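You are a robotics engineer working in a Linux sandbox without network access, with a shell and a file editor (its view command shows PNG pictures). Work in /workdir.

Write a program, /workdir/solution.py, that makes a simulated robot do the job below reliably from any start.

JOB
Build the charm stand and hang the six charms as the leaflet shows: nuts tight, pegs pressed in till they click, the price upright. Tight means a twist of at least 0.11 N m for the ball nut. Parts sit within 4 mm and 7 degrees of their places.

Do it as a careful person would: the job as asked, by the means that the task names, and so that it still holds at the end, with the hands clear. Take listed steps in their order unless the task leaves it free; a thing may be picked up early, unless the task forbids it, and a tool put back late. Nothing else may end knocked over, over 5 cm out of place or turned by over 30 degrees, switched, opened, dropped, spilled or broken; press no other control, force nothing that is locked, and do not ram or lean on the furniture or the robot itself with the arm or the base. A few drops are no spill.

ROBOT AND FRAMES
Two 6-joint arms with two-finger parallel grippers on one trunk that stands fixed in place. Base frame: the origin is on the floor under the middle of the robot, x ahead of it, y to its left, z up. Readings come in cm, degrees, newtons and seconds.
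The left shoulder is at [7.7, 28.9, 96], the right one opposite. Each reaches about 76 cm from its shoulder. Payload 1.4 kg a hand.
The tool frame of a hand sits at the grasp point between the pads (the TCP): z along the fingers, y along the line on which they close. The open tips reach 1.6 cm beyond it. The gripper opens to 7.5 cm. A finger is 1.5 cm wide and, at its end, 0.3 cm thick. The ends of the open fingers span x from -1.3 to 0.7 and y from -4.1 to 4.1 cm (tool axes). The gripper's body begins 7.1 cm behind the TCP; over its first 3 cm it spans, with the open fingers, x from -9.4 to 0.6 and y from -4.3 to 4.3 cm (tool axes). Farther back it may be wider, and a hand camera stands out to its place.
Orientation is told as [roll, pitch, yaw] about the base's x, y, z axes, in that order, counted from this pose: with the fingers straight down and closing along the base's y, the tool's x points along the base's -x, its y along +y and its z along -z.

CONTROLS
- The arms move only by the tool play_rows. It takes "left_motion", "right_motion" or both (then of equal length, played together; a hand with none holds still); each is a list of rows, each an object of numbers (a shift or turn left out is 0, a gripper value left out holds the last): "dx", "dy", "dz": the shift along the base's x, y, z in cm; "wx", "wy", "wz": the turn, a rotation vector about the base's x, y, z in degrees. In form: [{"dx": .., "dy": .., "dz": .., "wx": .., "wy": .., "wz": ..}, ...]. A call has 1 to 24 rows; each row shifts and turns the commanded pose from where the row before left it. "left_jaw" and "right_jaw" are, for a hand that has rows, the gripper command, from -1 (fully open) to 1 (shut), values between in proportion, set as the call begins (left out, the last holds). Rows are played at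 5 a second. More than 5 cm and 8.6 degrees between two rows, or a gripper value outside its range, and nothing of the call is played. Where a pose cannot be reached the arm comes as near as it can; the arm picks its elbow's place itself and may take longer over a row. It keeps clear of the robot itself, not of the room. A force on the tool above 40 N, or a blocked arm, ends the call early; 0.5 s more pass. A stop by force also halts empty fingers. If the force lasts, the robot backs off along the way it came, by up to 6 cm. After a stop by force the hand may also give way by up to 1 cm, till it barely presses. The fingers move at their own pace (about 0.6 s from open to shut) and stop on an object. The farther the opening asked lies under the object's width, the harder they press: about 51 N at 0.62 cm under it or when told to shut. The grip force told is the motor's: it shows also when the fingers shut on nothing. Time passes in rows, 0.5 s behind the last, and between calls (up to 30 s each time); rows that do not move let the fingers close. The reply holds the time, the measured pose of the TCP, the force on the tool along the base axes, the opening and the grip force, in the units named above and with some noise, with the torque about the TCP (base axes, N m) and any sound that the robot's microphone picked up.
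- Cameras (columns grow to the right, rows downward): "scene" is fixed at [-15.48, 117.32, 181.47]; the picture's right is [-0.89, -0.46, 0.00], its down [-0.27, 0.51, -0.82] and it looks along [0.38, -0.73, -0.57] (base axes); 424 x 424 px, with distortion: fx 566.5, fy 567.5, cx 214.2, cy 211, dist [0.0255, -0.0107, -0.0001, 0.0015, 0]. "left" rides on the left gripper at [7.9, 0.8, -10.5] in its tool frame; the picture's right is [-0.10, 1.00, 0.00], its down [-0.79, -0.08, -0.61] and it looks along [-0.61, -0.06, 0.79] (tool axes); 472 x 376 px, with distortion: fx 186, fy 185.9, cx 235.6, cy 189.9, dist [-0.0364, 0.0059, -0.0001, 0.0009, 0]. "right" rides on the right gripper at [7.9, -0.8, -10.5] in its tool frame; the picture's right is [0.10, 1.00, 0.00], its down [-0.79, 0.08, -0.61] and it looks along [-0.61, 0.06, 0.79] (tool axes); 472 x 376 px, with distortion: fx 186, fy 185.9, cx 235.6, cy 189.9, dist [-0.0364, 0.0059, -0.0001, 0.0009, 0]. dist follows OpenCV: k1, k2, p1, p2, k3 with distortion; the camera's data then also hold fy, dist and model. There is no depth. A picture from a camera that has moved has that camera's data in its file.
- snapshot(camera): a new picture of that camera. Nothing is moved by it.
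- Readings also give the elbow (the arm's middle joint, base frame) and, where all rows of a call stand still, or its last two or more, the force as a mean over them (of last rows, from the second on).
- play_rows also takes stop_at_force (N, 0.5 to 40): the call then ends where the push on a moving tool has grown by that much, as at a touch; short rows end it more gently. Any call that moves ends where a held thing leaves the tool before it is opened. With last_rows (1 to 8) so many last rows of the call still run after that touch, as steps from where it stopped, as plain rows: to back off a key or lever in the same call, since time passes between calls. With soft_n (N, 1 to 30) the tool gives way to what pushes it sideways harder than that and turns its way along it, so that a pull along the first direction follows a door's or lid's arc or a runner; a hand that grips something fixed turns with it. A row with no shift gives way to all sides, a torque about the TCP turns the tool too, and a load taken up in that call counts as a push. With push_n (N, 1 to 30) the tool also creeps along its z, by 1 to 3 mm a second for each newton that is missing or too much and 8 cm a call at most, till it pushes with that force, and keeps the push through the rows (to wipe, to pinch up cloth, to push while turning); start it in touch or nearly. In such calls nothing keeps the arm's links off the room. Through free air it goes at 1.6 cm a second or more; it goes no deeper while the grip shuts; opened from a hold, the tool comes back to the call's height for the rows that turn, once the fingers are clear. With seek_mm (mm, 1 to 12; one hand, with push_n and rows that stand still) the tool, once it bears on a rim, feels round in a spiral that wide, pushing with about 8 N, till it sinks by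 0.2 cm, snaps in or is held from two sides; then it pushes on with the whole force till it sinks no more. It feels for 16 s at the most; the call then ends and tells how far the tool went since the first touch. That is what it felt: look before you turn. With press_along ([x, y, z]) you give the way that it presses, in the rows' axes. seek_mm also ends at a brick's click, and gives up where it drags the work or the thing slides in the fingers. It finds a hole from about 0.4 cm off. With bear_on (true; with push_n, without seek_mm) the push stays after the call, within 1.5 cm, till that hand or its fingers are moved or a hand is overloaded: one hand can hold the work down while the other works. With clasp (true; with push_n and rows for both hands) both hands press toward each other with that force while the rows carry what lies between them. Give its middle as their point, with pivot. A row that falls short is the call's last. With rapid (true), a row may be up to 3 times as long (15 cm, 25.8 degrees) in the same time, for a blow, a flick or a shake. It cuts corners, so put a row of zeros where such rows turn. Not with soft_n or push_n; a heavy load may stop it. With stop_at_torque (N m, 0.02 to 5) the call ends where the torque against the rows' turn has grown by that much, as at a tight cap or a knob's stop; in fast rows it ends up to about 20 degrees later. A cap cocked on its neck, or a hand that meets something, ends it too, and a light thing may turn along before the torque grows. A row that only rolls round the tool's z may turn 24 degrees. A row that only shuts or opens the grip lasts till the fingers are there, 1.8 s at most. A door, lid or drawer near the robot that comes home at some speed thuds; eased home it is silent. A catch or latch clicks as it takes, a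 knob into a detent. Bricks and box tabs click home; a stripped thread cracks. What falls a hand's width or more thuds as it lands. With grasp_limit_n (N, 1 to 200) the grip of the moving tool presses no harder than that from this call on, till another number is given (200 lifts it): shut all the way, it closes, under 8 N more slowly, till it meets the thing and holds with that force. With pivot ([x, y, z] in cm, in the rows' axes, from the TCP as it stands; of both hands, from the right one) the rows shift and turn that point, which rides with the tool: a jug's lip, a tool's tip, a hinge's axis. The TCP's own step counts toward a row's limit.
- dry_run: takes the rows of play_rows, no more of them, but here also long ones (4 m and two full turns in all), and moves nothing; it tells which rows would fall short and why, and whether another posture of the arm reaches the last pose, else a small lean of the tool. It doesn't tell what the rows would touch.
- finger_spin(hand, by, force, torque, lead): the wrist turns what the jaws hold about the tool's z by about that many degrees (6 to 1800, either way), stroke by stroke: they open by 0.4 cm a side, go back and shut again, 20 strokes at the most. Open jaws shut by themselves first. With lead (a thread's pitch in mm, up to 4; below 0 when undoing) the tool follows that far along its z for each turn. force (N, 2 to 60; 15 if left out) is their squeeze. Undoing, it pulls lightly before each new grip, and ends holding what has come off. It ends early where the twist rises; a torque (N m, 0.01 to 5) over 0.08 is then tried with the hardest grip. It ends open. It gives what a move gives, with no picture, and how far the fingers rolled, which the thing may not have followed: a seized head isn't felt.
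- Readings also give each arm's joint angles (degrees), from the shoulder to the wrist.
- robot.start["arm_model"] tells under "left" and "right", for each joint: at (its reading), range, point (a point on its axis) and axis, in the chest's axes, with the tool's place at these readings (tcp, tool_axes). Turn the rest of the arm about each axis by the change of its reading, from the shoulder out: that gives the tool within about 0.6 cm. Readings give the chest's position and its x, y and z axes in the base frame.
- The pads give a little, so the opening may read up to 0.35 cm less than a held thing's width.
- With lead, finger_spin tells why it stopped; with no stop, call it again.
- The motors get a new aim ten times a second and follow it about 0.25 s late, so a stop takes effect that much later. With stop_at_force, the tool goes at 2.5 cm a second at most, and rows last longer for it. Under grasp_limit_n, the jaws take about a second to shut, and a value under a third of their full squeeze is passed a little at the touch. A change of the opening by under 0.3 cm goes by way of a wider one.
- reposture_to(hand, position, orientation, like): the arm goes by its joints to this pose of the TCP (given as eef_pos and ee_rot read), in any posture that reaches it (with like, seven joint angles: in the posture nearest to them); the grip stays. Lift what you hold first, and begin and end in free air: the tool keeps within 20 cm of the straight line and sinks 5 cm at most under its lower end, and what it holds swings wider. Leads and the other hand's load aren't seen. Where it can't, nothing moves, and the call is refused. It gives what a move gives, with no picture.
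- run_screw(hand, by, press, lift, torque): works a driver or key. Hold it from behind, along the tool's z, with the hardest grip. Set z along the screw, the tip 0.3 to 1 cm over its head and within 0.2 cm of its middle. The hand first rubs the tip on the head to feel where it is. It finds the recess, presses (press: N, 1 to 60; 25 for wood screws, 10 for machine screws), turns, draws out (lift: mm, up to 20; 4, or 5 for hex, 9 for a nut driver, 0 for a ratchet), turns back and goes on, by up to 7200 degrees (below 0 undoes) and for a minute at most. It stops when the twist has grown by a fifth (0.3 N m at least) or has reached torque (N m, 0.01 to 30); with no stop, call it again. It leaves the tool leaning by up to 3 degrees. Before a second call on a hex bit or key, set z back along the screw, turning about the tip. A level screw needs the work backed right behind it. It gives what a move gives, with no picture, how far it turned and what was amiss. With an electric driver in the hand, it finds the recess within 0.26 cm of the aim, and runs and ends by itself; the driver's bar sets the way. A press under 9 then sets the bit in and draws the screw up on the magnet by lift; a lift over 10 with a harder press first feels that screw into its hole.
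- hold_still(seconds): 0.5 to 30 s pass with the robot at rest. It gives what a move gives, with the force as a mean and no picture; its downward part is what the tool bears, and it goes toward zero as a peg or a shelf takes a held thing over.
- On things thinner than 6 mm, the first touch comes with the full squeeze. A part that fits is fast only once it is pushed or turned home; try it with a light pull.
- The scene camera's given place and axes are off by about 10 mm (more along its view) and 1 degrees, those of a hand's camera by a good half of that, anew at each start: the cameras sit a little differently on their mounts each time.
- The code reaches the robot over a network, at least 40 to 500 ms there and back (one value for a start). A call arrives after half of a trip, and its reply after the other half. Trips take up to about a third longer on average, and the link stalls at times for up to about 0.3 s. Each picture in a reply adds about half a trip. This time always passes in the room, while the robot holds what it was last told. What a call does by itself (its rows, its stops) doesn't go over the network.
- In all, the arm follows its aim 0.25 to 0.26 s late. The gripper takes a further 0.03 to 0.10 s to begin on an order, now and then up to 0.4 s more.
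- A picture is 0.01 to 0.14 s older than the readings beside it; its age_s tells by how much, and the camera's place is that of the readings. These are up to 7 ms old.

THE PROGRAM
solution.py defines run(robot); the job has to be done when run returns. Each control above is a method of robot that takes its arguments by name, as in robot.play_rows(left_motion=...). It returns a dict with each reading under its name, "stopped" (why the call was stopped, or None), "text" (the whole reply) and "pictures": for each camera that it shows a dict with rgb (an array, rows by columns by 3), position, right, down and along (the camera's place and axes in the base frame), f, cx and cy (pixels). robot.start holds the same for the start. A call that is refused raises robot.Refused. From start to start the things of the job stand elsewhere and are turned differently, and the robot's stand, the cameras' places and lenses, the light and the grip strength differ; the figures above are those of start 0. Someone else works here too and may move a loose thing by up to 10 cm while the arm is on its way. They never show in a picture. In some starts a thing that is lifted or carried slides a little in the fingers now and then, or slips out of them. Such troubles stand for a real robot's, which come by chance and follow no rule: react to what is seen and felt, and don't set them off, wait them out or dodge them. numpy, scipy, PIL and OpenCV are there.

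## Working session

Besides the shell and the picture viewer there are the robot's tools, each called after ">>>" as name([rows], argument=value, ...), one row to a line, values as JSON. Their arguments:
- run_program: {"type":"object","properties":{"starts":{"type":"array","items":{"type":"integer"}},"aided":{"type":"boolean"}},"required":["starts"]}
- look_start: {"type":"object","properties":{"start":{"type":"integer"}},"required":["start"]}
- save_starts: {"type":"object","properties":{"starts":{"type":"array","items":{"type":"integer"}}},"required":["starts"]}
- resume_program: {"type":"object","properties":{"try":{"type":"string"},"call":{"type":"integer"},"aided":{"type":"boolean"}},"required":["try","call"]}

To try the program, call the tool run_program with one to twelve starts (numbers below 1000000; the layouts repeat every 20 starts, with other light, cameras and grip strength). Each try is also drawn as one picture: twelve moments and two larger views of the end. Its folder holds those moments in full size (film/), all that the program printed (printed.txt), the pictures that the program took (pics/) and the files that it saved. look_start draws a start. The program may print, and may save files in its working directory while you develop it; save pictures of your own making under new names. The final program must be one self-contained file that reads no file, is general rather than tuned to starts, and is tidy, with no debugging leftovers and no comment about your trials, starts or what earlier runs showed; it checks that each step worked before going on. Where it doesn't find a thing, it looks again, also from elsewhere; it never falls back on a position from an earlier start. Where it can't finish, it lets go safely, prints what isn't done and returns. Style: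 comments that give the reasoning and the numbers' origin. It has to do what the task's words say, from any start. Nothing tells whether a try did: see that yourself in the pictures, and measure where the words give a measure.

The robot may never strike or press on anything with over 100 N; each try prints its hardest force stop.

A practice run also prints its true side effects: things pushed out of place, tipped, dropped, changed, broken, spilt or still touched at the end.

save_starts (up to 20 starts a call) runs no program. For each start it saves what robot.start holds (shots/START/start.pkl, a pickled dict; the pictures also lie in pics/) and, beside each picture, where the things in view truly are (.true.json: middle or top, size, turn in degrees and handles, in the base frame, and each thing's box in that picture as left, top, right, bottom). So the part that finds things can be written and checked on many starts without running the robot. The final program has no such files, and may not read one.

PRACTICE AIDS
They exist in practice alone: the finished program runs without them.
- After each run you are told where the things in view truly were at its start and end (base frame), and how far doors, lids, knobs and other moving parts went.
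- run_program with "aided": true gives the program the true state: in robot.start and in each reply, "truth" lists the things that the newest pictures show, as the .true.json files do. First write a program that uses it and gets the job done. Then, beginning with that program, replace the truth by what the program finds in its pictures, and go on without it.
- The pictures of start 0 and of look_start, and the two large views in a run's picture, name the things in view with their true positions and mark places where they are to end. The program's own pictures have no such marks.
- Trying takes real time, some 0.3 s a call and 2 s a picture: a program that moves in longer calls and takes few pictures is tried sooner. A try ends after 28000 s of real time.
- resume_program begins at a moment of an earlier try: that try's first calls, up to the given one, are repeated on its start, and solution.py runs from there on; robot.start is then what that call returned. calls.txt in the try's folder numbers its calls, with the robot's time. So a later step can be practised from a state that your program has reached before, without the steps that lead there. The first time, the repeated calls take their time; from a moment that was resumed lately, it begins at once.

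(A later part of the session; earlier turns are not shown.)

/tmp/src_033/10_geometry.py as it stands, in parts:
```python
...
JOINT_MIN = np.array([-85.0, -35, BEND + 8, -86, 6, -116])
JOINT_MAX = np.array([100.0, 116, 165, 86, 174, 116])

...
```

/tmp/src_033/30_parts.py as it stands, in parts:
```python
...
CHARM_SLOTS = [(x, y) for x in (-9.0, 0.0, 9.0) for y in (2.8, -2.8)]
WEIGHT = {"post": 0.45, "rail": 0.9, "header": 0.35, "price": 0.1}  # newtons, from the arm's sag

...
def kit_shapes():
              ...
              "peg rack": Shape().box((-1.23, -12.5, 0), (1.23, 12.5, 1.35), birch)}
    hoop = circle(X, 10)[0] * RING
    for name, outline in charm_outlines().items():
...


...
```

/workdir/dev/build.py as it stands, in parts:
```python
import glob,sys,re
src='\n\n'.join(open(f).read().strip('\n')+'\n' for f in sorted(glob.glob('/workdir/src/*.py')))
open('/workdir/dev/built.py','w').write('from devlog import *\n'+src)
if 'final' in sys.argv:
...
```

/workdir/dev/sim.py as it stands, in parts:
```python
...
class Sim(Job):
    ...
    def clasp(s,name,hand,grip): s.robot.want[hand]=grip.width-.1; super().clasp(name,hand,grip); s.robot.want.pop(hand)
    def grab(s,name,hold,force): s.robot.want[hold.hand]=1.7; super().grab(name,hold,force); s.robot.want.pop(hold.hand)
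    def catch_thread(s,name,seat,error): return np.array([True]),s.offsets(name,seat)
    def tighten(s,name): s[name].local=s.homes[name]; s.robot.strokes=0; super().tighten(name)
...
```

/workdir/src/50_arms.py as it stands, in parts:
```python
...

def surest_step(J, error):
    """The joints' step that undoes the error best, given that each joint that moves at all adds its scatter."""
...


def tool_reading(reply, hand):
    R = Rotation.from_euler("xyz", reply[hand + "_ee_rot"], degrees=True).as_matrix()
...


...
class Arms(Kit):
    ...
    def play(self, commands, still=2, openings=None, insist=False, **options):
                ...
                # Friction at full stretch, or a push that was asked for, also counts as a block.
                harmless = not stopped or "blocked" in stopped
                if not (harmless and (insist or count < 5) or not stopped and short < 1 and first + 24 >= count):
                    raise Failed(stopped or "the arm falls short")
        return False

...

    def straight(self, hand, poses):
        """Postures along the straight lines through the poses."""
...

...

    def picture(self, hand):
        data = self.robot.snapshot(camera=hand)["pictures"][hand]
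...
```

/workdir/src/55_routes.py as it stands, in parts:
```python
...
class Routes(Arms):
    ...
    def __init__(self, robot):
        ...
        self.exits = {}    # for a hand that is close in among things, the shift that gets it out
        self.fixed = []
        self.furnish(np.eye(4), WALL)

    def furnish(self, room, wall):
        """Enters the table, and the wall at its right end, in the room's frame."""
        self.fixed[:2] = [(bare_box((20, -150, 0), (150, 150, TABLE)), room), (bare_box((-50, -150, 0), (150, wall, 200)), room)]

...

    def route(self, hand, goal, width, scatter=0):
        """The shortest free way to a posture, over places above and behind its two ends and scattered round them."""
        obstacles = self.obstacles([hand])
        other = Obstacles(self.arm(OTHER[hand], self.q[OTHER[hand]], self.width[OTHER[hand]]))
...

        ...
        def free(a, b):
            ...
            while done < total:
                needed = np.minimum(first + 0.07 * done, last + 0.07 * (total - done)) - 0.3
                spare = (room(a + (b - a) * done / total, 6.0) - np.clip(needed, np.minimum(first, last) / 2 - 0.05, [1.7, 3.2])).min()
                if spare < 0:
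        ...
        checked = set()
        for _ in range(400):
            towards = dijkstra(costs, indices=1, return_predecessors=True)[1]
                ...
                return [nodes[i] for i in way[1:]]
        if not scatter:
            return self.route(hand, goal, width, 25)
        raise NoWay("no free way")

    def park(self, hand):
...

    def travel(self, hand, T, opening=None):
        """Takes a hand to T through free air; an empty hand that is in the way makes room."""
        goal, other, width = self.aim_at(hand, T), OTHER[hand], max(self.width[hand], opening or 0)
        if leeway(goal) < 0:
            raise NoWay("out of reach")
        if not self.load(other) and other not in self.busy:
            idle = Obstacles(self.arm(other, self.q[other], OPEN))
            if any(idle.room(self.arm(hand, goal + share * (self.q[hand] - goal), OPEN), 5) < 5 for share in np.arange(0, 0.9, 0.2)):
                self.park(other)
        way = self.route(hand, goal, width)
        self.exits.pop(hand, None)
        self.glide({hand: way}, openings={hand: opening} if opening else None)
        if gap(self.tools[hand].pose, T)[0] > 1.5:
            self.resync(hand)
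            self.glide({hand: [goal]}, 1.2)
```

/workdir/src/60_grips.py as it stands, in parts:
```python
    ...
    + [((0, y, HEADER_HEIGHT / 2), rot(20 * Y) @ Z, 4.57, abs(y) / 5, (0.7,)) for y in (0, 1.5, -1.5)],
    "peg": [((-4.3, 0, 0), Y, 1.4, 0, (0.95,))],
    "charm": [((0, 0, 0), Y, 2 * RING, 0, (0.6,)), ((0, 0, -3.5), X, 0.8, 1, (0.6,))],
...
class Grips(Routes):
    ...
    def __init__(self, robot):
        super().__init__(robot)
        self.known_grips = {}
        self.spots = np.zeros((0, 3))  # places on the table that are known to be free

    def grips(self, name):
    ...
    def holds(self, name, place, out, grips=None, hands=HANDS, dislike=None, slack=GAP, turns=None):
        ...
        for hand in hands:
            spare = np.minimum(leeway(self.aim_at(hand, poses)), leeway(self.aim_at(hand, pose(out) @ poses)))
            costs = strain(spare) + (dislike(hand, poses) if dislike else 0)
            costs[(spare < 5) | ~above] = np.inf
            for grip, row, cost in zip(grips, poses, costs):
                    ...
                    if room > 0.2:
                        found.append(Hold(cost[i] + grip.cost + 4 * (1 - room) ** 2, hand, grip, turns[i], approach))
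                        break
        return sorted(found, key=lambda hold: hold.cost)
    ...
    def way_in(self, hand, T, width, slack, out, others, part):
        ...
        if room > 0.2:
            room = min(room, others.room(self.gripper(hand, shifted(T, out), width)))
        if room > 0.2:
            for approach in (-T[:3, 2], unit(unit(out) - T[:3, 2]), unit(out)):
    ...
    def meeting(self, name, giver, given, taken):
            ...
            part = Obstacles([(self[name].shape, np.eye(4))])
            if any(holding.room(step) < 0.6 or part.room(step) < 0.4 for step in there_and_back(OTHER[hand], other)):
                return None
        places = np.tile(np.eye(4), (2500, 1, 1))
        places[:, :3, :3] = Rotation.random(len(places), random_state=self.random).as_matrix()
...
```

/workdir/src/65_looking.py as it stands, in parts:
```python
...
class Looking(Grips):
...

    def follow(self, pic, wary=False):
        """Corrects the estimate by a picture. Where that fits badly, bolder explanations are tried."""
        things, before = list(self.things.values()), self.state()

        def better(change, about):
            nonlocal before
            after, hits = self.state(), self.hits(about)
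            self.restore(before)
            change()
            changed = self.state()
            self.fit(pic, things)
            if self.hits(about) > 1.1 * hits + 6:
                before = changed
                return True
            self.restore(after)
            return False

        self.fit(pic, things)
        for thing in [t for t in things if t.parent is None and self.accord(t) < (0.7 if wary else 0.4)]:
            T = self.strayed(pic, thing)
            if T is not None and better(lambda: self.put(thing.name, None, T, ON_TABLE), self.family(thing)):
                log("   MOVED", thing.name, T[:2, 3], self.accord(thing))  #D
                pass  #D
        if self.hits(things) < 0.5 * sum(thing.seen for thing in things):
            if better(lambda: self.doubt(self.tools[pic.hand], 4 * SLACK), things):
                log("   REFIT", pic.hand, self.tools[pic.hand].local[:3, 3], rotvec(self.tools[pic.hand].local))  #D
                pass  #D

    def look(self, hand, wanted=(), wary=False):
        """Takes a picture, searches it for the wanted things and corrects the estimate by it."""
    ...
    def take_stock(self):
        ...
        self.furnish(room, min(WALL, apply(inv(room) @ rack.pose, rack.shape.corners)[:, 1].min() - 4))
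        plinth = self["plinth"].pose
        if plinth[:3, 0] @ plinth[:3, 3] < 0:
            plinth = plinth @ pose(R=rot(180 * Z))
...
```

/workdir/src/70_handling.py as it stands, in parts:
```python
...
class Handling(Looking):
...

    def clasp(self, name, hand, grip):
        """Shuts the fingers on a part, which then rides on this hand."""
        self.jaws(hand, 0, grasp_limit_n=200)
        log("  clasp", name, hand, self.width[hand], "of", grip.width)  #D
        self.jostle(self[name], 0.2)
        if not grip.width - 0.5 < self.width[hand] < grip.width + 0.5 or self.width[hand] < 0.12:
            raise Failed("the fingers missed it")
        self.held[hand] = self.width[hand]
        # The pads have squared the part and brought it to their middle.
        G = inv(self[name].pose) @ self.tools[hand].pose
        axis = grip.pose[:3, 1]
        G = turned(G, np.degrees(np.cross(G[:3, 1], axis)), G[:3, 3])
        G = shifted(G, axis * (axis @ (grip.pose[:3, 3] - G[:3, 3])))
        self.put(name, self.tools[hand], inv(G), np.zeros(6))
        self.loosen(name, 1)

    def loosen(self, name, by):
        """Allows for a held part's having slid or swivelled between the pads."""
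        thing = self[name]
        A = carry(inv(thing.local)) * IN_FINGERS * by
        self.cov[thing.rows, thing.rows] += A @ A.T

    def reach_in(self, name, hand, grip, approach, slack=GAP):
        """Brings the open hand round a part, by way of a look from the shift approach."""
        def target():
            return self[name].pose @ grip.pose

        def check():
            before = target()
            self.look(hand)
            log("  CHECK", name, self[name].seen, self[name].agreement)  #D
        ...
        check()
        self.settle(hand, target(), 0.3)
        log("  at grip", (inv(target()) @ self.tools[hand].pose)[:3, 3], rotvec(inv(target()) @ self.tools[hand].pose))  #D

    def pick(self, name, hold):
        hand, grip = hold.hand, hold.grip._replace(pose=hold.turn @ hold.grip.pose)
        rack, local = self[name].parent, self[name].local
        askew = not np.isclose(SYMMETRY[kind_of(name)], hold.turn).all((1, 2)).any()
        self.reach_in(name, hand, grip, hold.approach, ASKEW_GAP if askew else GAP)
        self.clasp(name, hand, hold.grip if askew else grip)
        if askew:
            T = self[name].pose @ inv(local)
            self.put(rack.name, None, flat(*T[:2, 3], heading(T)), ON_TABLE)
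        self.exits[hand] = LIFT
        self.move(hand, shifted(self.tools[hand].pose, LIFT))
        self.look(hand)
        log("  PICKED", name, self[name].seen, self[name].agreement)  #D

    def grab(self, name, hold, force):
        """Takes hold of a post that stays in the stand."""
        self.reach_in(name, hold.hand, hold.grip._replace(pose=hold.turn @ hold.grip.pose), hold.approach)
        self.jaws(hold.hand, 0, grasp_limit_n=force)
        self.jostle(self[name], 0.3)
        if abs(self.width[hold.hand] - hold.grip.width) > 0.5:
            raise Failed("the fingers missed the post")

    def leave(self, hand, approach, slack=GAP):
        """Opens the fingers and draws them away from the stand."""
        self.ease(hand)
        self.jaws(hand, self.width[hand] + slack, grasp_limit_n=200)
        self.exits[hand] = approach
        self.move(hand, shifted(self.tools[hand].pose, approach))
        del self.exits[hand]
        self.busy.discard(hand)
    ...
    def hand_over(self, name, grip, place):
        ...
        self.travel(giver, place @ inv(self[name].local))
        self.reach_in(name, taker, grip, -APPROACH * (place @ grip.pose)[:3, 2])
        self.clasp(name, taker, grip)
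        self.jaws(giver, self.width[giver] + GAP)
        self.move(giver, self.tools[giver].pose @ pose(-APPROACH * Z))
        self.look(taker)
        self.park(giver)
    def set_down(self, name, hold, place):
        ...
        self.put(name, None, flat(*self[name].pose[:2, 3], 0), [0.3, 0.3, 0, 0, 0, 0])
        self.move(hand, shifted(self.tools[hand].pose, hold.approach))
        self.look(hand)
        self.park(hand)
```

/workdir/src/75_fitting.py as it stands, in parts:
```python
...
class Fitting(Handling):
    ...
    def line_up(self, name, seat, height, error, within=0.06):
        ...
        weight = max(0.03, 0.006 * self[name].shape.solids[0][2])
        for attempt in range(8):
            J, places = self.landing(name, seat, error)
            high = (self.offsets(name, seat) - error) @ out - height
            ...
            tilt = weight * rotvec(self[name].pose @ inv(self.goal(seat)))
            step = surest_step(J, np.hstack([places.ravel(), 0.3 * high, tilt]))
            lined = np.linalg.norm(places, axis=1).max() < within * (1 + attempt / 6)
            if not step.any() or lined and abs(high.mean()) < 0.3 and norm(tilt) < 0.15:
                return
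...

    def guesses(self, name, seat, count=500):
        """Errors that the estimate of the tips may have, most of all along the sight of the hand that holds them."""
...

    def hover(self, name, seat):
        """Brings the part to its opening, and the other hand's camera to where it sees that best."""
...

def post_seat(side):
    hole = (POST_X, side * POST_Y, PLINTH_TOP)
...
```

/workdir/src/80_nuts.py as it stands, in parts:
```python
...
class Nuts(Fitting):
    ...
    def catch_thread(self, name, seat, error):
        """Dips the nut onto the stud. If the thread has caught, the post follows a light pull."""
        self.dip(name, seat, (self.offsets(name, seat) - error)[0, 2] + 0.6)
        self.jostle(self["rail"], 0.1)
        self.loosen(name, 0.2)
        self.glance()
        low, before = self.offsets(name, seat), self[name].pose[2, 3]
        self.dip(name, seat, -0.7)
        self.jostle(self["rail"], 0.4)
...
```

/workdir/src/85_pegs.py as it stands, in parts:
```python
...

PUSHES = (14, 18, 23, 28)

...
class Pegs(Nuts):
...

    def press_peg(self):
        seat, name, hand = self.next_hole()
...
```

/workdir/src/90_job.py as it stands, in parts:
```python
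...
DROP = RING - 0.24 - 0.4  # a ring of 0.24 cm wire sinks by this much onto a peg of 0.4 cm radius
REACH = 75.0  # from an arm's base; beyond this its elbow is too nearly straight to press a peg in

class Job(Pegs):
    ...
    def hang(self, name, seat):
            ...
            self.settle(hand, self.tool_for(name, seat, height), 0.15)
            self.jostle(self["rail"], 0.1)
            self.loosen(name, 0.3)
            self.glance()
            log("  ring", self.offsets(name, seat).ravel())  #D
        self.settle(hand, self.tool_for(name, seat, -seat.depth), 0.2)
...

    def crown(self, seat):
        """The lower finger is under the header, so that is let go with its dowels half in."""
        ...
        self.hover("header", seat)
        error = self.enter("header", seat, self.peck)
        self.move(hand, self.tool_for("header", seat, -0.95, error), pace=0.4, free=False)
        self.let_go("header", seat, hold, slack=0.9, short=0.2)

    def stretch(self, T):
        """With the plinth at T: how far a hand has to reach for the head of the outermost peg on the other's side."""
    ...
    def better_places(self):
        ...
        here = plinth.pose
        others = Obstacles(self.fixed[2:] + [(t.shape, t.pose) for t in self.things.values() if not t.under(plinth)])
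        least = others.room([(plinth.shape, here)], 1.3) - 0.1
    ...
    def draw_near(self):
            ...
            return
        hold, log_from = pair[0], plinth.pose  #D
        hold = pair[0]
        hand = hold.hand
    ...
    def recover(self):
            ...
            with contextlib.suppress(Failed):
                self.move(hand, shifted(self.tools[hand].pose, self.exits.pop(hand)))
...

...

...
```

```bash
cd /workdir; cat > /tmp/p2.py <<'E'
import sys; sys.path.insert(0,'/workdir/dev'); from sub import *
sub('10_geometry.py','JOINT_MAX = np.array([100.0,','JOINT_MAX = np.array([85.0,')
A='50_arms.py'
span(A,'def surest_step','def tool_reading','''def surest_step(J, error, q):
    """The joints' step that undoes the error best, given that each joint that moves at all adds its scatter."""
    best = np.inf, None
    jerk = JERK / [1, 1, max(math.sin(math.radians(q[2] - BEND)), 0.3), 1, 1, 1]  # a nearly straight elbow is erratic
    for moving in itertools.product((0, 1), repeat=6):
        A = J * moving
        step = np.linalg.solve(A.T @ A + 1e-3 * np.eye(6), -A.T @ error)
        best = min(best, (norm(error + A @ step) ** 2 + norm(A * jerk) ** 2, step), key=lambda pair: pair[0])
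    return best[1]


''')
sub(A,'''                harmless = not stopped or "blocked" in stopped
                if not (harmless and (insist or count < 5) or not stopped and short < 1 and first + 24 >= count):
''','''                harmless = not stopped or "blocked" in stopped or insist and "its limit" in stopped
                if not (harmless and (insist or count < 5) or not stopped and short < 1 and first + 24 >= count):
''')
span(A,'    def straight(self','    def picture','''    def straight(self, hand, poses, within=1.0):
        """Postures along the straight lines through the poses, or within that of them at the end of the arm's reach."""
        way, A, q = [], self.tools[hand].pose, self.q[hand]
        for B in poses:
            distance, angle = gap(A, B)
            n = max(1, math.ceil(distance / 2), math.ceil(angle / 6))
            for T in [between(A, B, (i + 1) / n) for i in range(n)]:
                way.append(np.clip(self.aim_at(hand, T), np.minimum(JOINT_MIN - 1, q), np.maximum(JOINT_MAX + 1, q)))
                if gap(self.joints[hand].links(way[-1])[0], T)[0] > within:
                    raise NoWay("out of reach")
            A = B
        return way

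    def move(self, hand, *poses, pace=1.2, within=1.0, **options):
        self.glide({hand: self.straight(hand, poses, within)}, pace, **options)

    def withdraw(self, hand, shift, pace=1.2):
        """Shifts a hand as nearly by that much as it can."""
        self.move(hand, shifted(self.tools[hand].pose, shift), pace=pace, within=np.inf, insist=True)

    def wiggle(self, hand):
        """Swings the arm slowly to either side, by enough to rub a part that bears on a rim some 3 mm along it."""
        slack = trailing(hand, self.q[hand])[0]
        swings = [*np.multiply((0.5, 0.75, 1, 1, -0.3, -0.55, -0.8, -1, -1), slack + 0.8), slack, slack, 0]
        self.play({hand: [self.command[hand] + swing * np.eye(6)[0] for swing in swings]}, 1, insist=True)

''')
R='55_routes.py'
sub(R,'''        self.fixed = []
        self.furnish(np.eye(4), WALL)
''','''        # The platform that the arms stand on and the mast on it, as dry_run tells them.
        self.fixed = [(bare_box((-40, -50, 0), (17, 50, 88)), np.eye(4)), (bare_box((-20, -8, 0), (-3, 8, 200)), np.eye(4))]
        self.furnish(np.eye(4), WALL)
''')
sub(R,'''        self.fixed[:2] = [(bare''','''        self.fixed[2:] = [(bare''')
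sub(R,'''    def route(self, hand, goal, width, scatter=0):
        """The shortest free way to a posture, over places above and behind its two ends and scattered round them."""
''','''    def route(self, hand, goal, width):
        """A free way to a posture. The arm strays from the start, so it should get clear of things quickly."""
        for steepness, scatter in ((0.25, 0), (0.15, 20), (0.06, 30)):
            way = self.shortest(hand, goal, width, steepness, scatter)
            if way:
                log("  lenient route", steepness) if scatter else None  #D
                return way
        raise NoWay("no free way")

    def shortest(self, hand, goal, width, steepness, scatter):
        """The shortest way over places above and behind the two ends and scattered round them, or None."""
''')
sub(R,'np.minimum(first + 0.07 * done, last + 0.07 * (total - done)) - 0.3','np.minimum(first + steepness * done, last + steepness * (total - done)) - 0.3')
sub(R,'[1.7, 3.2])).min()','[2.0, 3.2])).min()')
sub(R,'''        if not scatter:
            return self.route(hand, goal, width, 25)
        raise NoWay("no free way")
''','''        return None
''')
sub(R,'for _ in range(400):','for _ in range(250):')
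span(R,'    def travel(self',None,'''    def travel(self, hand, T, opening=None):
        """Takes a hand to T through free air; an empty hand that is in the way makes room."""
        goal, other = self.aim_at(hand, T), OTHER[hand]
        if leeway(goal) < 0:
            raise NoWay("out of reach")
        if not self.load(other) and other not in self.busy:
            idle = Obstacles(self.arm(other, self.q[other], OPEN))
            if any(idle.room(self.arm(hand, goal + share * (self.q[hand] - goal), OPEN), 5) < 5 for share in np.arange(0, 0.9, 0.2)):
                self.park(other)
        # The fingers open on the way only if they have room for it from the start.
        opening = opening and min(opening, OPEN)
        early = opening and (opening < self.width[hand] or self.obstacles([hand]).room(self.arm(hand, self.q[hand], opening), 2) > 1.5)
        way = self.route(hand, goal, max(self.width[hand], opening if early else 0))
        self.exits.pop(hand, None)
        self.glide({hand: way}, openings={hand: opening} if early else None)
        if gap(self.tools[hand].pose, T)[0] > 1.5:
            self.resync(hand)
            self.glide({hand: [goal]}, 1.2)
        if opening and not early:
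            self.jaws(hand, opening)
''')
P='30_parts.py'
sub(P,'''    hoop = circle(X''','''    for _, y, _ in RACKS["peg rack"].values():  # the ribs beside each groove
        shapes["peg rack"].solid(cuboid((-1.23, y - 0.75, 1.35), (1.23, y + 0.75, 1.75)), opaque=False)
    hoop = circle(X''')
G='60_grips.py'
sub(G,'"peg": [((-4.3, 0, 0), Y, 1.4, 0, (0.95,))]','"peg": [((-4.3, 0, 0), Y, 1.4, 0, (1.15,))]')
sub(G,'''            room = min(room, others.room(self.gripper(hand, shifted(T, out), width)))
''','''            room = min(room, others.room(self.gripper(hand, shifted(T, out), width)), others.room(self.gripper(hand, T, width)) + 0.1)
''')
sub(G,'''        self.known_grips = {}
''','''        self.known_grips = {}
        self.whim = 0.0                # after a failure, chance has this much say in the choice of a hold
''')
sub(G,'''                        found.append(Hold(cost[i] + grip.cost + 4 * (1 - room) ** 2, hand, grip, turns[i], approach))
''','''                        total = cost[i] + grip.cost + 4 * (1 - room) ** 2 + self.whim * self.random.random()
                        found.append(Hold(total, hand, grip, turns[i], approach))
''')
sub(G,'''            spare = np.minimum(leeway(self.aim_at(hand, poses)), leeway(self.aim_at(hand, pose(out) @ poses)))
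            costs = strain(spare) + (dislike(hand, poses) if dislike else 0)
''','''            q = self.aim_at(hand, poses)
            spare = np.minimum(leeway(q), leeway(self.aim_at(hand, pose(out) @ poses)))
            costs = strain(spare) + strain((q[..., 2] - JOINT_MIN[2]) / 2) + (dislike(hand, poses) if dislike else 0)
''')
sub(G,'if any(holding.room(step) < 0.6 or','if any(holding.room(step) < 0.8 or')
L='65_looking.py'
span(L,'    def follow(self','    def look(self','''    def follow(self, pic, wary=False):
        """Corrects the estimate by a picture. Where that fits badly, bolder explanations are tried."""
        things, before = list(self.things.values()), self.state()

        def try_out(change, about):
            nonlocal before
            after, hits = self.state(), self.hits(about)
            self.restore(before)
            change()
            changed = self.state()
            self.fit(pic, things)
            if self.hits(about) > 1.1 * hits + 6:
                log("   BETTER", about[0].name if about is not things else "refit", hits, self.hits(about), about[0].pose[:2, 3])  #D
                before = changed
            else:
                self.restore(after)

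        self.fit(pic, things)
        if self.hits(things) < 0.5 * sum(thing.seen for thing in things):
            try_out(lambda: self.doubt(self.tools[pic.hand], 5 * SLACK), things)
        for thing in [t for t in things if t.parent is None and self.accord(t) < (0.7 if wary else 0.4)]:
            T = self.strayed(pic, thing)
            if T is not None:
                try_out(lambda: self.put(thing.name, None, T, ON_TABLE), self.family(thing))

''')
sub(L,'''        plinth = self["plinth"].pose
        if plinth[:3, 0] @''','''        plinth = self["plinth"].pose
        if plinth[:3, 0] @''')
H='70_handling.py'
span(H,'    def clasp(self','    def loosen','''    def clasp(self, name, hand, grip):
        """Shuts the fingers on a part, which then rides on this hand."""
        self.jaws(hand, 0, grasp_limit_n=200)
        log("  clasp", name, hand, self.width[hand], "of", grip.width)  #D
        # Round a peg they read 0.15 cm less than its head; more means that their tips have the rack's ribs.
        most = grip.width + (-0.03 if kind_of(name) == "peg" else 0.4)
        if kind_of(name) == "peg" and self.width[hand] > most:
            self.jaws(hand, grip.width + GAP)
            self.withdraw(hand, -0.35 * self[name].pose[:3, 0])
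            self.jaws(hand, 0)
        self.jostle(self[name], 0.2)
        if not max(grip.width - 0.4, 0.12) < self.width[hand] < most:
            raise Failed("the fingers missed it")
        self.held[hand] = self.width[hand]
        # The pads have squared the part and brought it to their middle.
        G = inv(self[name].pose) @ self.tools[hand].pose
        axis = grip.pose[:3, 1]
        G = turned(G, np.degrees(np.cross(G[:3, 1], axis)), G[:3, 3])
        G = shifted(G, axis * (axis @ (grip.pose[:3, 3] - G[:3, 3])))
        self.put(name, self.tools[hand], inv(G), np.zeros(6))
        self.loosen(name, 1)

    def feel(self, name):
        """Makes sure that a part is still between the fingers."""
        hand = self.holder(name)
        if self.width[hand] < max(self.held[hand] - 0.45, 0.08):
            self.forget(name)
            raise Failed("it has slipped out")

''')
sub(H,'''        self.settle(hand, target(), 0.3)
''','''        self.settle(hand, target(), 0.25)
''')
span(H,'    def pick(self','    def grab','''    def pick(self, name, hold):
        hand, grip = hold.hand, hold.grip._replace(pose=hold.turn @ hold.grip.pose)
        rack, local = self[name].parent, self[name].local
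        askew = not np.isclose(SYMMETRY[kind_of(name)], hold.turn).all((1, 2)).any()
        self.reach_in(name, hand, grip, hold.approach, ASKEW_GAP if askew else GAP)
        self.clasp(name, hand, hold.grip if askew else grip)
        low = self[name].pose
        if askew:
            T = low @ inv(local)
            self.put(rack.name, None, flat(*T[:2, 3], heading(T)), ON_TABLE)
        self.exits[hand] = LIFT
        self.withdraw(hand, LIFT)
        self.look(hand)
        rise = self[name].pose[2, 3] - low[2, 3]
        log("  PICKED", name, self[name].seen, self[name].agreement, rise)  #D
        if rack and self.width[hand] < 0.08:
            self.put(name, rack, local, 3 * IN_RACK)
            raise Failed("it has slipped out")
        self.feel(name)
        if rise < 1.8 and rack:
            # It has slid far down the fingers and is still in its slot, so it is put back.
            self.withdraw(hand, -rise * Z, 0.4)
            self.jaws(hand, grip.width + GAP)
            self.put(name, rack, local, 3 * IN_RACK)
            raise Failed("it has slid in the fingers")
        if rise < 2.6:
            self.withdraw(hand, LIFT - rise * Z)

''')
sub(H,'''        self.move(hand, shifted(self.tools[hand].pose, approach))
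        del self''','''        self.withdraw(hand, approach)
        del self''')
sub(H,'''        self.reach_in(name, taker, grip, -APPROACH * (place @ grip.pose)[:3, 2])
''','''        self.feel(name)
        self.look(giver)
        self.reach_in(name, taker, grip, -APPROACH * (place @ grip.pose)[:3, 2])
''')
sub(H,'''        self.move(giver, self.tools[giver].pose @ pose(-APPROACH * Z))
''','''        self.exits[giver] = -APPROACH * self.tools[giver].pose[:3, 2]
        self.withdraw(giver, self.exits[giver])
        self.exits.clear()
''')
sub(H,'''        self.move(hand, shifted(self.tools[hand].pose, hold.approach))
        self.look(hand)
        self.park(hand)''','''        self.withdraw(hand, hold.approach)
        self.look(hand)
        self.park(hand)''')
F='75_fitting.py'
sub(F,'step = surest_step(J, np.hstack([places.ravel(), 0.3 * high, tilt]))','step = surest_step(J, np.hstack([places.ravel(), 0.3 * high, tilt]), self.q[hand])')
sub(F,'''        for attempt in range(8):
            J, places''','''        for attempt in range(10):
            J, places''')
sub(F,'abs(high.mean()) < 0.3 and norm(tilt) < 0.15','-0.25 < high.mean() < (0.5 if out[2] > 0.7 else 0.2) and norm(tilt) < 0.15')
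sub(F,'''    def guesses(self''','''    def bear_down(self, name, seat, error):
        """Lowers the tips to 0.6 cm past their mouths, or till they bear on the rims with a newton, and rubs them there."""
        for _ in range(3):
            self.dip(name, seat, (self.offsets(name, seat) - error)[:, 2].max() + 0.6)
            if (self.offsets(name, seat) - error)[:, 2].max() < 0.15:
                break
        self.wiggle(self.holder(name))

    def guesses(self''')
span(F,'    def hover(self','def post_seat','''    def bring(self, name, seat, height):
        """Carries the part to that far before its opening."""
        hand, before = self.holder(name), self.goal(seat)
        self.travel(hand, self.tool_for(name, seat, height))
        self.feel(name)
        self.look(hand)
        self.exits[hand] = (seat.depth + 1) * self.outward(seat)
        if gap(before, self.goal(seat))[0] > 1.5:
            raise Failed("the stand has been moved")

    def hover(self, name, seat):
        """Brings the part to its opening, and the other hand's camera to where it sees that best."""
        other = OTHER[self.holder(name)]
        self.bring(name, seat, 1.8)
        self.watch(other, self[name], self[seat.base], seat.tips)
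        self.look(other)

    def review(self, name, seat, by=0.1):
        """Looks with both cameras at a part that may have pushed the stand by that much, and returns its offsets."""
        self.feel(name)
        self.jostle(self[seat.mouths[0][0]], by)
        self.loosen(name, 0.25)
        self.glance()
        return self.offsets(name, seat)

    def peck(self, name, seat, error):
        """Lowers the tips past their mouths. Returns which went in; unless all did, it rises again."""
        self.bear_down(name, seat, error)
        offsets = self.review(name, seat)
        # A part that sticks in the mouth looks much like one on the rim, so that gets a second nudge.
        if -0.42 < (offsets - error)[:, 2].max() < -0.15:
            self.dip(name, seat, 0.5)
            self.wiggle(self.holder(name))
            offsets = self.review(name, seat)
        sunk = ((offsets - error)[:, 2] < -0.36) & (np.linalg.norm(offsets[:, :2], axis=1) < 0.9)
        if not sunk.all():
            self.dip(name, seat, -HOVER - 0.2)
            self.rest()
        return sunk, offsets

    def enter(self, name, seat, probe):
        """Probes with the part until it goes into its opening, and returns how far aside it then seems to be.

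        Each miss rules out the errors with which it would have gone in, and tells the rim's height."""
        hand, out = self.holder(name), self.outward(seat)
        rubbed = unit(self.tip_motions(name, seat)[0][:, 0]) * (out[2] > 0.7)

        def chance(misses):
            """That a tip goes in when it lands so far off; along the rubbing it may be farther."""
            misses = misses - 0.6 * (misses @ rubbed)[..., None] * rubbed
            return np.exp(-0.5 * (np.linalg.norm(np.cross(misses, out), axis=-1) / CATCH) ** 2)

        self.move(hand, self.tool_for(name, seat, HOVER + 0.2))
        self.glance()
        errors = self.guesses(name, seat)
        odds, near = np.ones(len(errors)), chance(errors[:, None] - errors).min(-1)
        for attempt in range(9):
            best = near[(near @ odds).argmax()] * odds
            error = np.tensordot(best / best.sum(), errors, 1)
            self.line_up(name, seat, HOVER, error)
            log("  lined", self.offsets(name, seat).ravel(), self.uncertainty(self[name], self[seat.base], seat.tips[0])[:3], "elbow", self.q[hand][2])  #D
            landing = self.landing(name, seat, error)[1] + error
            sunk, offsets = probe(name, seat, error)
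            log("PECK", name, attempt, sunk, error.ravel(), offsets.ravel(), truth(name.split()[0])[:2])  #D
            if sunk.all():
                return offsets.mean(0) - (offsets.mean(0) @ out) * out
            caught = chance(landing - errors)
            odds *= np.where(sunk, caught + 0.05, 1 - 0.8 * caught).prod(1)
            odds *= np.exp(-0.5 * (((offsets - errors) @ out)[:, ~sunk].min(1) / (0.06 * (1 + attempt))) ** 2) + 0.01
        raise Failed("it doesn't go in")

    def let_go(self, name, seat, hold, slack=GAP, short=0.0):
        """Leaves the part that far short of its seat, draws the hand away and sees whether the part has stayed."""
        self.homes[name] = seat.local
        self.put(name, self[seat.base], shifted(seat.local, short * seat.out), SEATED)
        self.leave(hold.hand, hold.approach, slack)
        self.doubt(self[name], np.r_[np.abs(seat.out) * 0.3, 0, 0, 0])
        self.glance()
        log("PLACED", name, self[name].seen, self[name].agreement, (inv(seat.local) @ self[name].local)[:3, 3], rotvec(inv(seat.local) @ self[name].local), truth(name.split()[0])[:2], truth("plinth"))  #D
        self.rest()

    def sink(self, name, seat, hold, aside):
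        """Lowers a part that has entered, with a light push at the end. Its weight does the last millimetres."""
        self.move(hold.hand, self.tool_for(name, seat, -seat.depth, aside), pace=0.5, free=False)
        for _ in range(2):
            self.push({hold.hand: (-3 * self.outward(seat), apply(self[name].pose, seat.tips).mean(0))})
            heights = self.review(name, seat, 0.15)[:, 2]
            log("  sunk", heights + seat.depth)  #D
            if heights.max() < 0.45 - seat.depth:
                return self.let_go(name, seat, hold)
            self.wiggle(hold.hand)
        raise Failed("it sticks")

    def tilted(self, seat, hand, angle):
        """The seats of a part's two tips when it is tilted by an angle, so that the one far from the hand leads."""
        order = (0, 1) if hand == "right" else (1, 0)
        tilt = turned(seat.local, (order[0] - order[1]) * angle * X, seat.local[:3, 3])
        return [seat._replace(local=tilt, tips=[seat.tips[k]], mouths=[seat.mouths[k]]) for k in order]

    def install(self, name, seat):
        hold = self.fetch(name, seat)
        self.hover(name, seat)
        self.sink(name, seat, hold, self.enter(name, seat, self.peck))

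    def bridge(self, name, seat):
        """Both studs are seldom met at once, so the rail is tilted and goes on one after the other."""
        hold = self.fetch(name, seat)
        ends = self.tilted(seat, hold.hand, 2.8)  # by 1.4 cm over its length
        self.hover(name, ends[0])
        self.enter(name, ends[0], self.peck)
        # The first post now leans wherever the rail goes.
        post = ends[0].mouths[0][0]
        home = self.homes.pop(post)
        try:
            self.doubt(self[post], 1.5 * WOBBLE.sum(0))
            self.watch(OTHER[hold.hand], self[name], self[seat.base], ends[1].tips)
            aside = self.enter(name, ends[1], self.peck)
        finally:
            self.homes[post] = home
        self.rest()
        self.sink(name, seat, hold, aside)

    def slot_in(self, name, seat):
        """The slot is only 1 mm longer than the board, so one corner goes in first, and then against the slot's end."""
        hold = self.fetch(name, seat)
        corner = self.tilted(seat, hold.hand, 6)[0]
        (base, end), = corner.mouths
        inward = -np.sign(end[1]) * Y
        corner = corner._replace(mouths=[(base, end + 0.6 * inward)])
        self.hover(name, corner)
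        aside = self.enter(name, corner, self.peck)
        inward = self[base].pose[:3, :3] @ inward
        aside = aside - (aside @ inward + 0.25) * inward
        self.move(hold.hand, self.tool_for(name, corner, -0.8, aside - 0.6 * inward), pace=0.3, free=False)
        self.sink(name, seat, hold, aside)


''')
N='80_nuts.py'
sub(N,'''        self.dip(name, seat, (self.offsets(name, seat) - error)[0, 2] + 0.6)
        self.jostle(self["rail"], 0.1)
        self.loosen(name, 0.2)
        self.glance()
        low, before = self.offsets(name, seat), self[name].pose[2, 3]
''','''        self.bear_down(name, seat, error)
        low, before = self.review(name, seat), self[name].pose[2, 3]
''')
Q='85_pegs.py'
sub(Q,'PUSHES = (14, 18, 23, 28)','PUSHES = (7, 14, 18, 23, 28)')
span(Q,'    def press_peg',None,'''    def press_peg(self, count):
        """Sees to it that so many pegs are in."""
        if sum(kind_of(name) == "peg" for name in self.homes) >= count:
            return
        seat, name, hand = self.next_hole()
        hold = self.fetch(name, seat, hands=[hand], dislike=peg_dislike)
        hand, other, rail = hold.hand, OTHER[hold.hand], self["rail"]
        _, G, edge = self.hook(name, seat, hand, self.tool_for(name, seat, -PIN))
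        if G is None:
            raise Failed("no room to back the rail")

        def probe(name, seat, error):
            for height in (0.1, -0.35):
                self.line_up(name, seat, height, error, 0.08)
            log("  touched", self.offsets(name, seat).ravel())  #D
            postures = dict(self.q)
            for force in PUSHES:
                out = self.outward(seat)
                self.push({hand: (-force * out, apply(self[name].pose, PIN * X)),
                           other: (force * (out - Z), apply(rail.pose, edge))}, postures)
                if "snap" in self.sounds:
                    log("  snapped", force)  #D
                    self.ease(hand, other)
                    return np.array([True]), self.offsets(name, seat)
                # At half the force that makes it click, the pin should be a third of the way in.
                if force in PUSHES[::2]:
                    offsets = self.review(name, seat, 0.25)
                    log("  pressed", force, offsets.ravel())  #D
                    if (offsets[0] - error[0]) @ out > -0.1 - force / 50 or norm(np.cross(offsets[0], out)) > 0.5:
                        break
            self.ease(hand, other)
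            self.withdraw(hand, (0.9 - offsets[0] @ out) * out, 0.5)
            self.review(name, seat, 0.3)
            if gap(self.tools[other].pose, rail.pose @ G)[0] > 0.5:
                self.withdraw(other, 1.2 * Z)
                self.settle(other, rail.pose @ G, 0.2, 2)
                self.review(name, seat, 0.2)
            return np.array([False]), offsets

        self.bring(name, seat, 2.0)
        self.travel(other, shifted(rail.pose @ G, 2.2 * Z), 0.01)
        self.look(other)
        self.exits[other] = 3 * Z
        self.settle(other, rail.pose @ G, 0.2, 2)
        self.jostle(rail, 0.3)
        self.sounds = ""
        self.enter(name, seat, probe)
        self.let_go(name, seat, hold)
        self.put(name, rail, seat.local, SEATED * 0.5)
        self.withdraw(other, self.exits.pop(other))
        self.jostle(self["plinth"], 0.2)
''')
J='90_job.py'
sub(J,'''        error = self.enter("header", seat, self.peck)
        self.move(hand, self.tool_for("header", seat, -0.95, error), pace=0.4, free=False)
''','''        aside = self.enter("header", seat, self.peck)
        self.move(hand, self.tool_for("header", seat, -0.95, aside), pace=0.4, free=False)
''')
sub(J,'''    def crown(self, seat):''','''    def crown(self, name, seat):''')
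s=open('/workdir/src/'+J).read(); i=s.index('    def crown'); j=s.index('    def stretch'); open('/workdir/src/'+J,'w').write(s[:i]+s[i:j].replace('"header"','name')+s[j:])
sub(J,'''            self.jostle(self["rail"], 0.1)
            self.loosen(name, 0.3)
            self.glance()
            log''','''            self.review(name, seat)
            log''')
sub(J,'''        self.jostle(self["rail"], 0.1)
        self.loosen(name, 0.3)
        self.glance()
        offset''','''        self.review(name, seat)
        offset''')
sub(J,'''        hold, log_from = pair[0], plinth.pose  #D
''','''        log_from = plinth.pose  #D
''')
sub(J,'others = Obstacles(self.fixed[2:] +','others = Obstacles(self.fixed[4:] +')
sub(J,'''                self.move(hand, shifted(self.tools[hand].pose, self.exits.pop(hand)))
''','''                self.withdraw(hand, self.exits.pop(hand))
''')
span(J,'    def attempt(self',None,'''    def attempt(self, step, *args):
        """Does a step, if need be several times and in other ways. A part that is in place isn't fitted again."""
        for tries in range(TRIES):
            self.whim = 0.7 * tries
            try:
                return step(*args)
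            except Failed as why:
                log("FAILED", step.__name__, args[:1], why, ">".join(f.name for f in traceback.extract_tb(why.__traceback__)[1:]))  #D
                self.recover()
                if args and isinstance(args[-1], Seat) and args[0] in self.homes:
                    return None
                if tries == TRIES - 1:
                    raise

    def steps(self):
        """Each step's name, method and arguments, in the leaflet's order."""
        yield "left post", self.install, "post 0", post_seat(1)
        yield "stand within reach", self.draw_near
        yield "right post", self.install, "post 1", post_seat(-1)
        yield "rail", self.bridge, "rail", rail_seat(*POSTS)
        nuts = sorted(("nut 0", "nut 1"), key=lambda name: -self[name].pose[1, 3])
        for name, side in zip(nuts, (1, -1)):
            yield name + " started", self.start_nut, name, nut_seat(side)
            yield name + " tight", self.tighten, name
        yield "price", self.slot_in, "price", price_seat()
        for i in range(6):
            yield "stand within reach", self.draw_near
            yield f"peg {i + 1}", self.press_peg, i + 1
        for i, name in enumerate(CHARMS):
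            yield name, self.hang, name, charm_seat(i)
        yield "header", self.crown, "header", header_seat()
''')
sub(J,'REACH = 75.0 ','TRIES = 5\nREACH = 71.0 ')
E
python3 /tmp/p2.py && python3 dev/build.py && cd dev && sed -i "s/    def catch_thread(s,name/    def feel(s,name): pass\n    def wiggle(s,hand): s.robot.clock+=3.3\n    def catch_thread(s,name/" sim.py && cat > simall.sh <<'E'
#!/bin/bash
# simall.sh starts...
cd /workdir/dev; python3 build.py; a=(); b=(); i=0; for s in "$@"; do if ((i++%2)); then a+=($s); else b+=($s); fi; done
NOBUILD=1 python3 sim.py "${a[@]}" > /tmp/s1.txt 2>&1 & NOBUILD=1 python3 sim.py "${b[@]}" > /tmp/s2.txt 2>&1; wait; python3 brief.py /tmp/s1.txt /tmp/s2.txt | sort -n -k2
E
chmod +x simall.sh; time ./simall.sh 0 1 2 3
```

```text
                                           ~~~~^^^^^^
                                           ~~~~^^^^^^
                                       ~~~~~~~~~~~^^^^^^
                                       ~~~~~~~~~~~^^^^^^
                       ~~~~~~~~~~~~~~^^
                       ~~~~~~~~~~~~~~^^
                     ~~~~~~~~~~~~~^^^^^^^^^^^^
                     ~~~~~~~~~~~~~^^^^^^^^^^^^
              ~~~~~~^^^^^^^^^^^^^^^^^^^^^^^^^^^^^^^^^^^^^^^^^^^^^
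              ~~~~~~^^^^^^^^^^^^^^^^^^^^^^^^^^^^^^^^^^^^^^^^^^^^^
           ~~~~~~~~~~~^^^^^^
           ~~~~~~~~~~~^^^^^^
         ~~~~^^^^^^^
         ~~~~^^^^^^^
    plans = [(sorted(self.peg_plan(seat, hand) for hand in HANDS), seat) for seat in seats[:1] + seats[1:][-1:]]
    plans = [(sorted(self.peg_plan(seat, hand) for hand in HANDS), seat) for seat in seats[:1] + seats[1:][-1:]]
    plans = [(sorted(self.peg_plan(seat, hand) for hand in HANDS), seat) for seat in seats[:1] + seats[1:][-1:]]
    plans = [(sorted(self.peg_plan(seat, hand) for hand in HANDS), seat) for seat in seats[:1] + seats[1:][-1:]]
    r=super().next_hole(); s.notes.append(f'hole {2.5-r[0].local[1,3]/4.6+1:.0f} {r[1]} plan {s.peg_plan(r[0],r[2])[0]:.1f}'); return r
    r=super().next_hole(); s.notes.append(f'hole {2.5-r[0].local[1,3]/4.6+1:.0f} {r[1]} plan {s.peg_plan(r[0],r[2])[0]:.1f}'); return r
    return next((hand for hand in HANDS if self[name].parent is self.tools[hand]), None)
    return next((hand for hand in HANDS if self[name].parent is self.tools[hand]), None)
    return next((hand for hand in HANDS if self[name].parent is self.tools[hand]), None)
    return next((hand for hand in HANDS if self[name].parent is self.tools[hand]), None)
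    return self.things[name]
    return self.things[name]
    seat, name, hand = self.next_hole()
    seat, name, hand = self.next_hole()
    spare = [name for name in spare if self.holder(name)] or sorted(spare, key=lambda name: -SIDE[hand] * self[name].pose[1, 3])
    spare = [name for name in spare if self.holder(name)] or sorted(spare, key=lambda name: -SIDE[hand] * self[name].pose[1, 3])
    try: step(*args); break
    try: step(*args); break
  File "/workdir/dev/built.py", line 1865, in <genexpr>
  File "/workdir/dev/built.py", line 1865, in <genexpr>
  File "/workdir/dev/built.py", line 1865, in holder
  File "/workdir/dev/built.py", line 1865, in holder
  File "/workdir/dev/built.py", line 2486, in peg_plan
  File "/workdir/dev/built.py", line 2486, in peg_plan
  File "/workdir/dev/built.py", line 2500, in <genexpr>
  File "/workdir/dev/built.py", line 2500, in <genexpr>
  File "/workdir/dev/built.py", line 2500, in next_hole
  File "/workdir/dev/built.py", line 2500, in next_hole
  File "/workdir/dev/built.py", line 2511, in press_peg
  File "/workdir/dev/built.py", line 2511, in press_peg
  File "/workdir/dev/built.py", line 690, in __getitem__
  File "/workdir/dev/built.py", line 690, in __getitem__
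  File "/workdir/dev/sim.py", line 50, in next_hole
  File "/workdir/dev/sim.py", line 50, in next_hole
  File "/workdir/dev/sim.py", line 67, in <module>
  File "/workdir/dev/sim.py", line 67, in <module>
KeyError: 'peg 0'
KeyError: 'peg 0'
Traceback (most recent call last):
Traceback (most recent call last):
== 1 calls 415 looks 275 clock 1291 cpu 110 pegmax 7.2 hands 2 flower: r1.0 FAILED no free way @hang>fetch>pick>pick>reach_in>travel>travel>route>route r1.0
real	2m36.387s
user	3m10.591s
sys	0m0.474s
```

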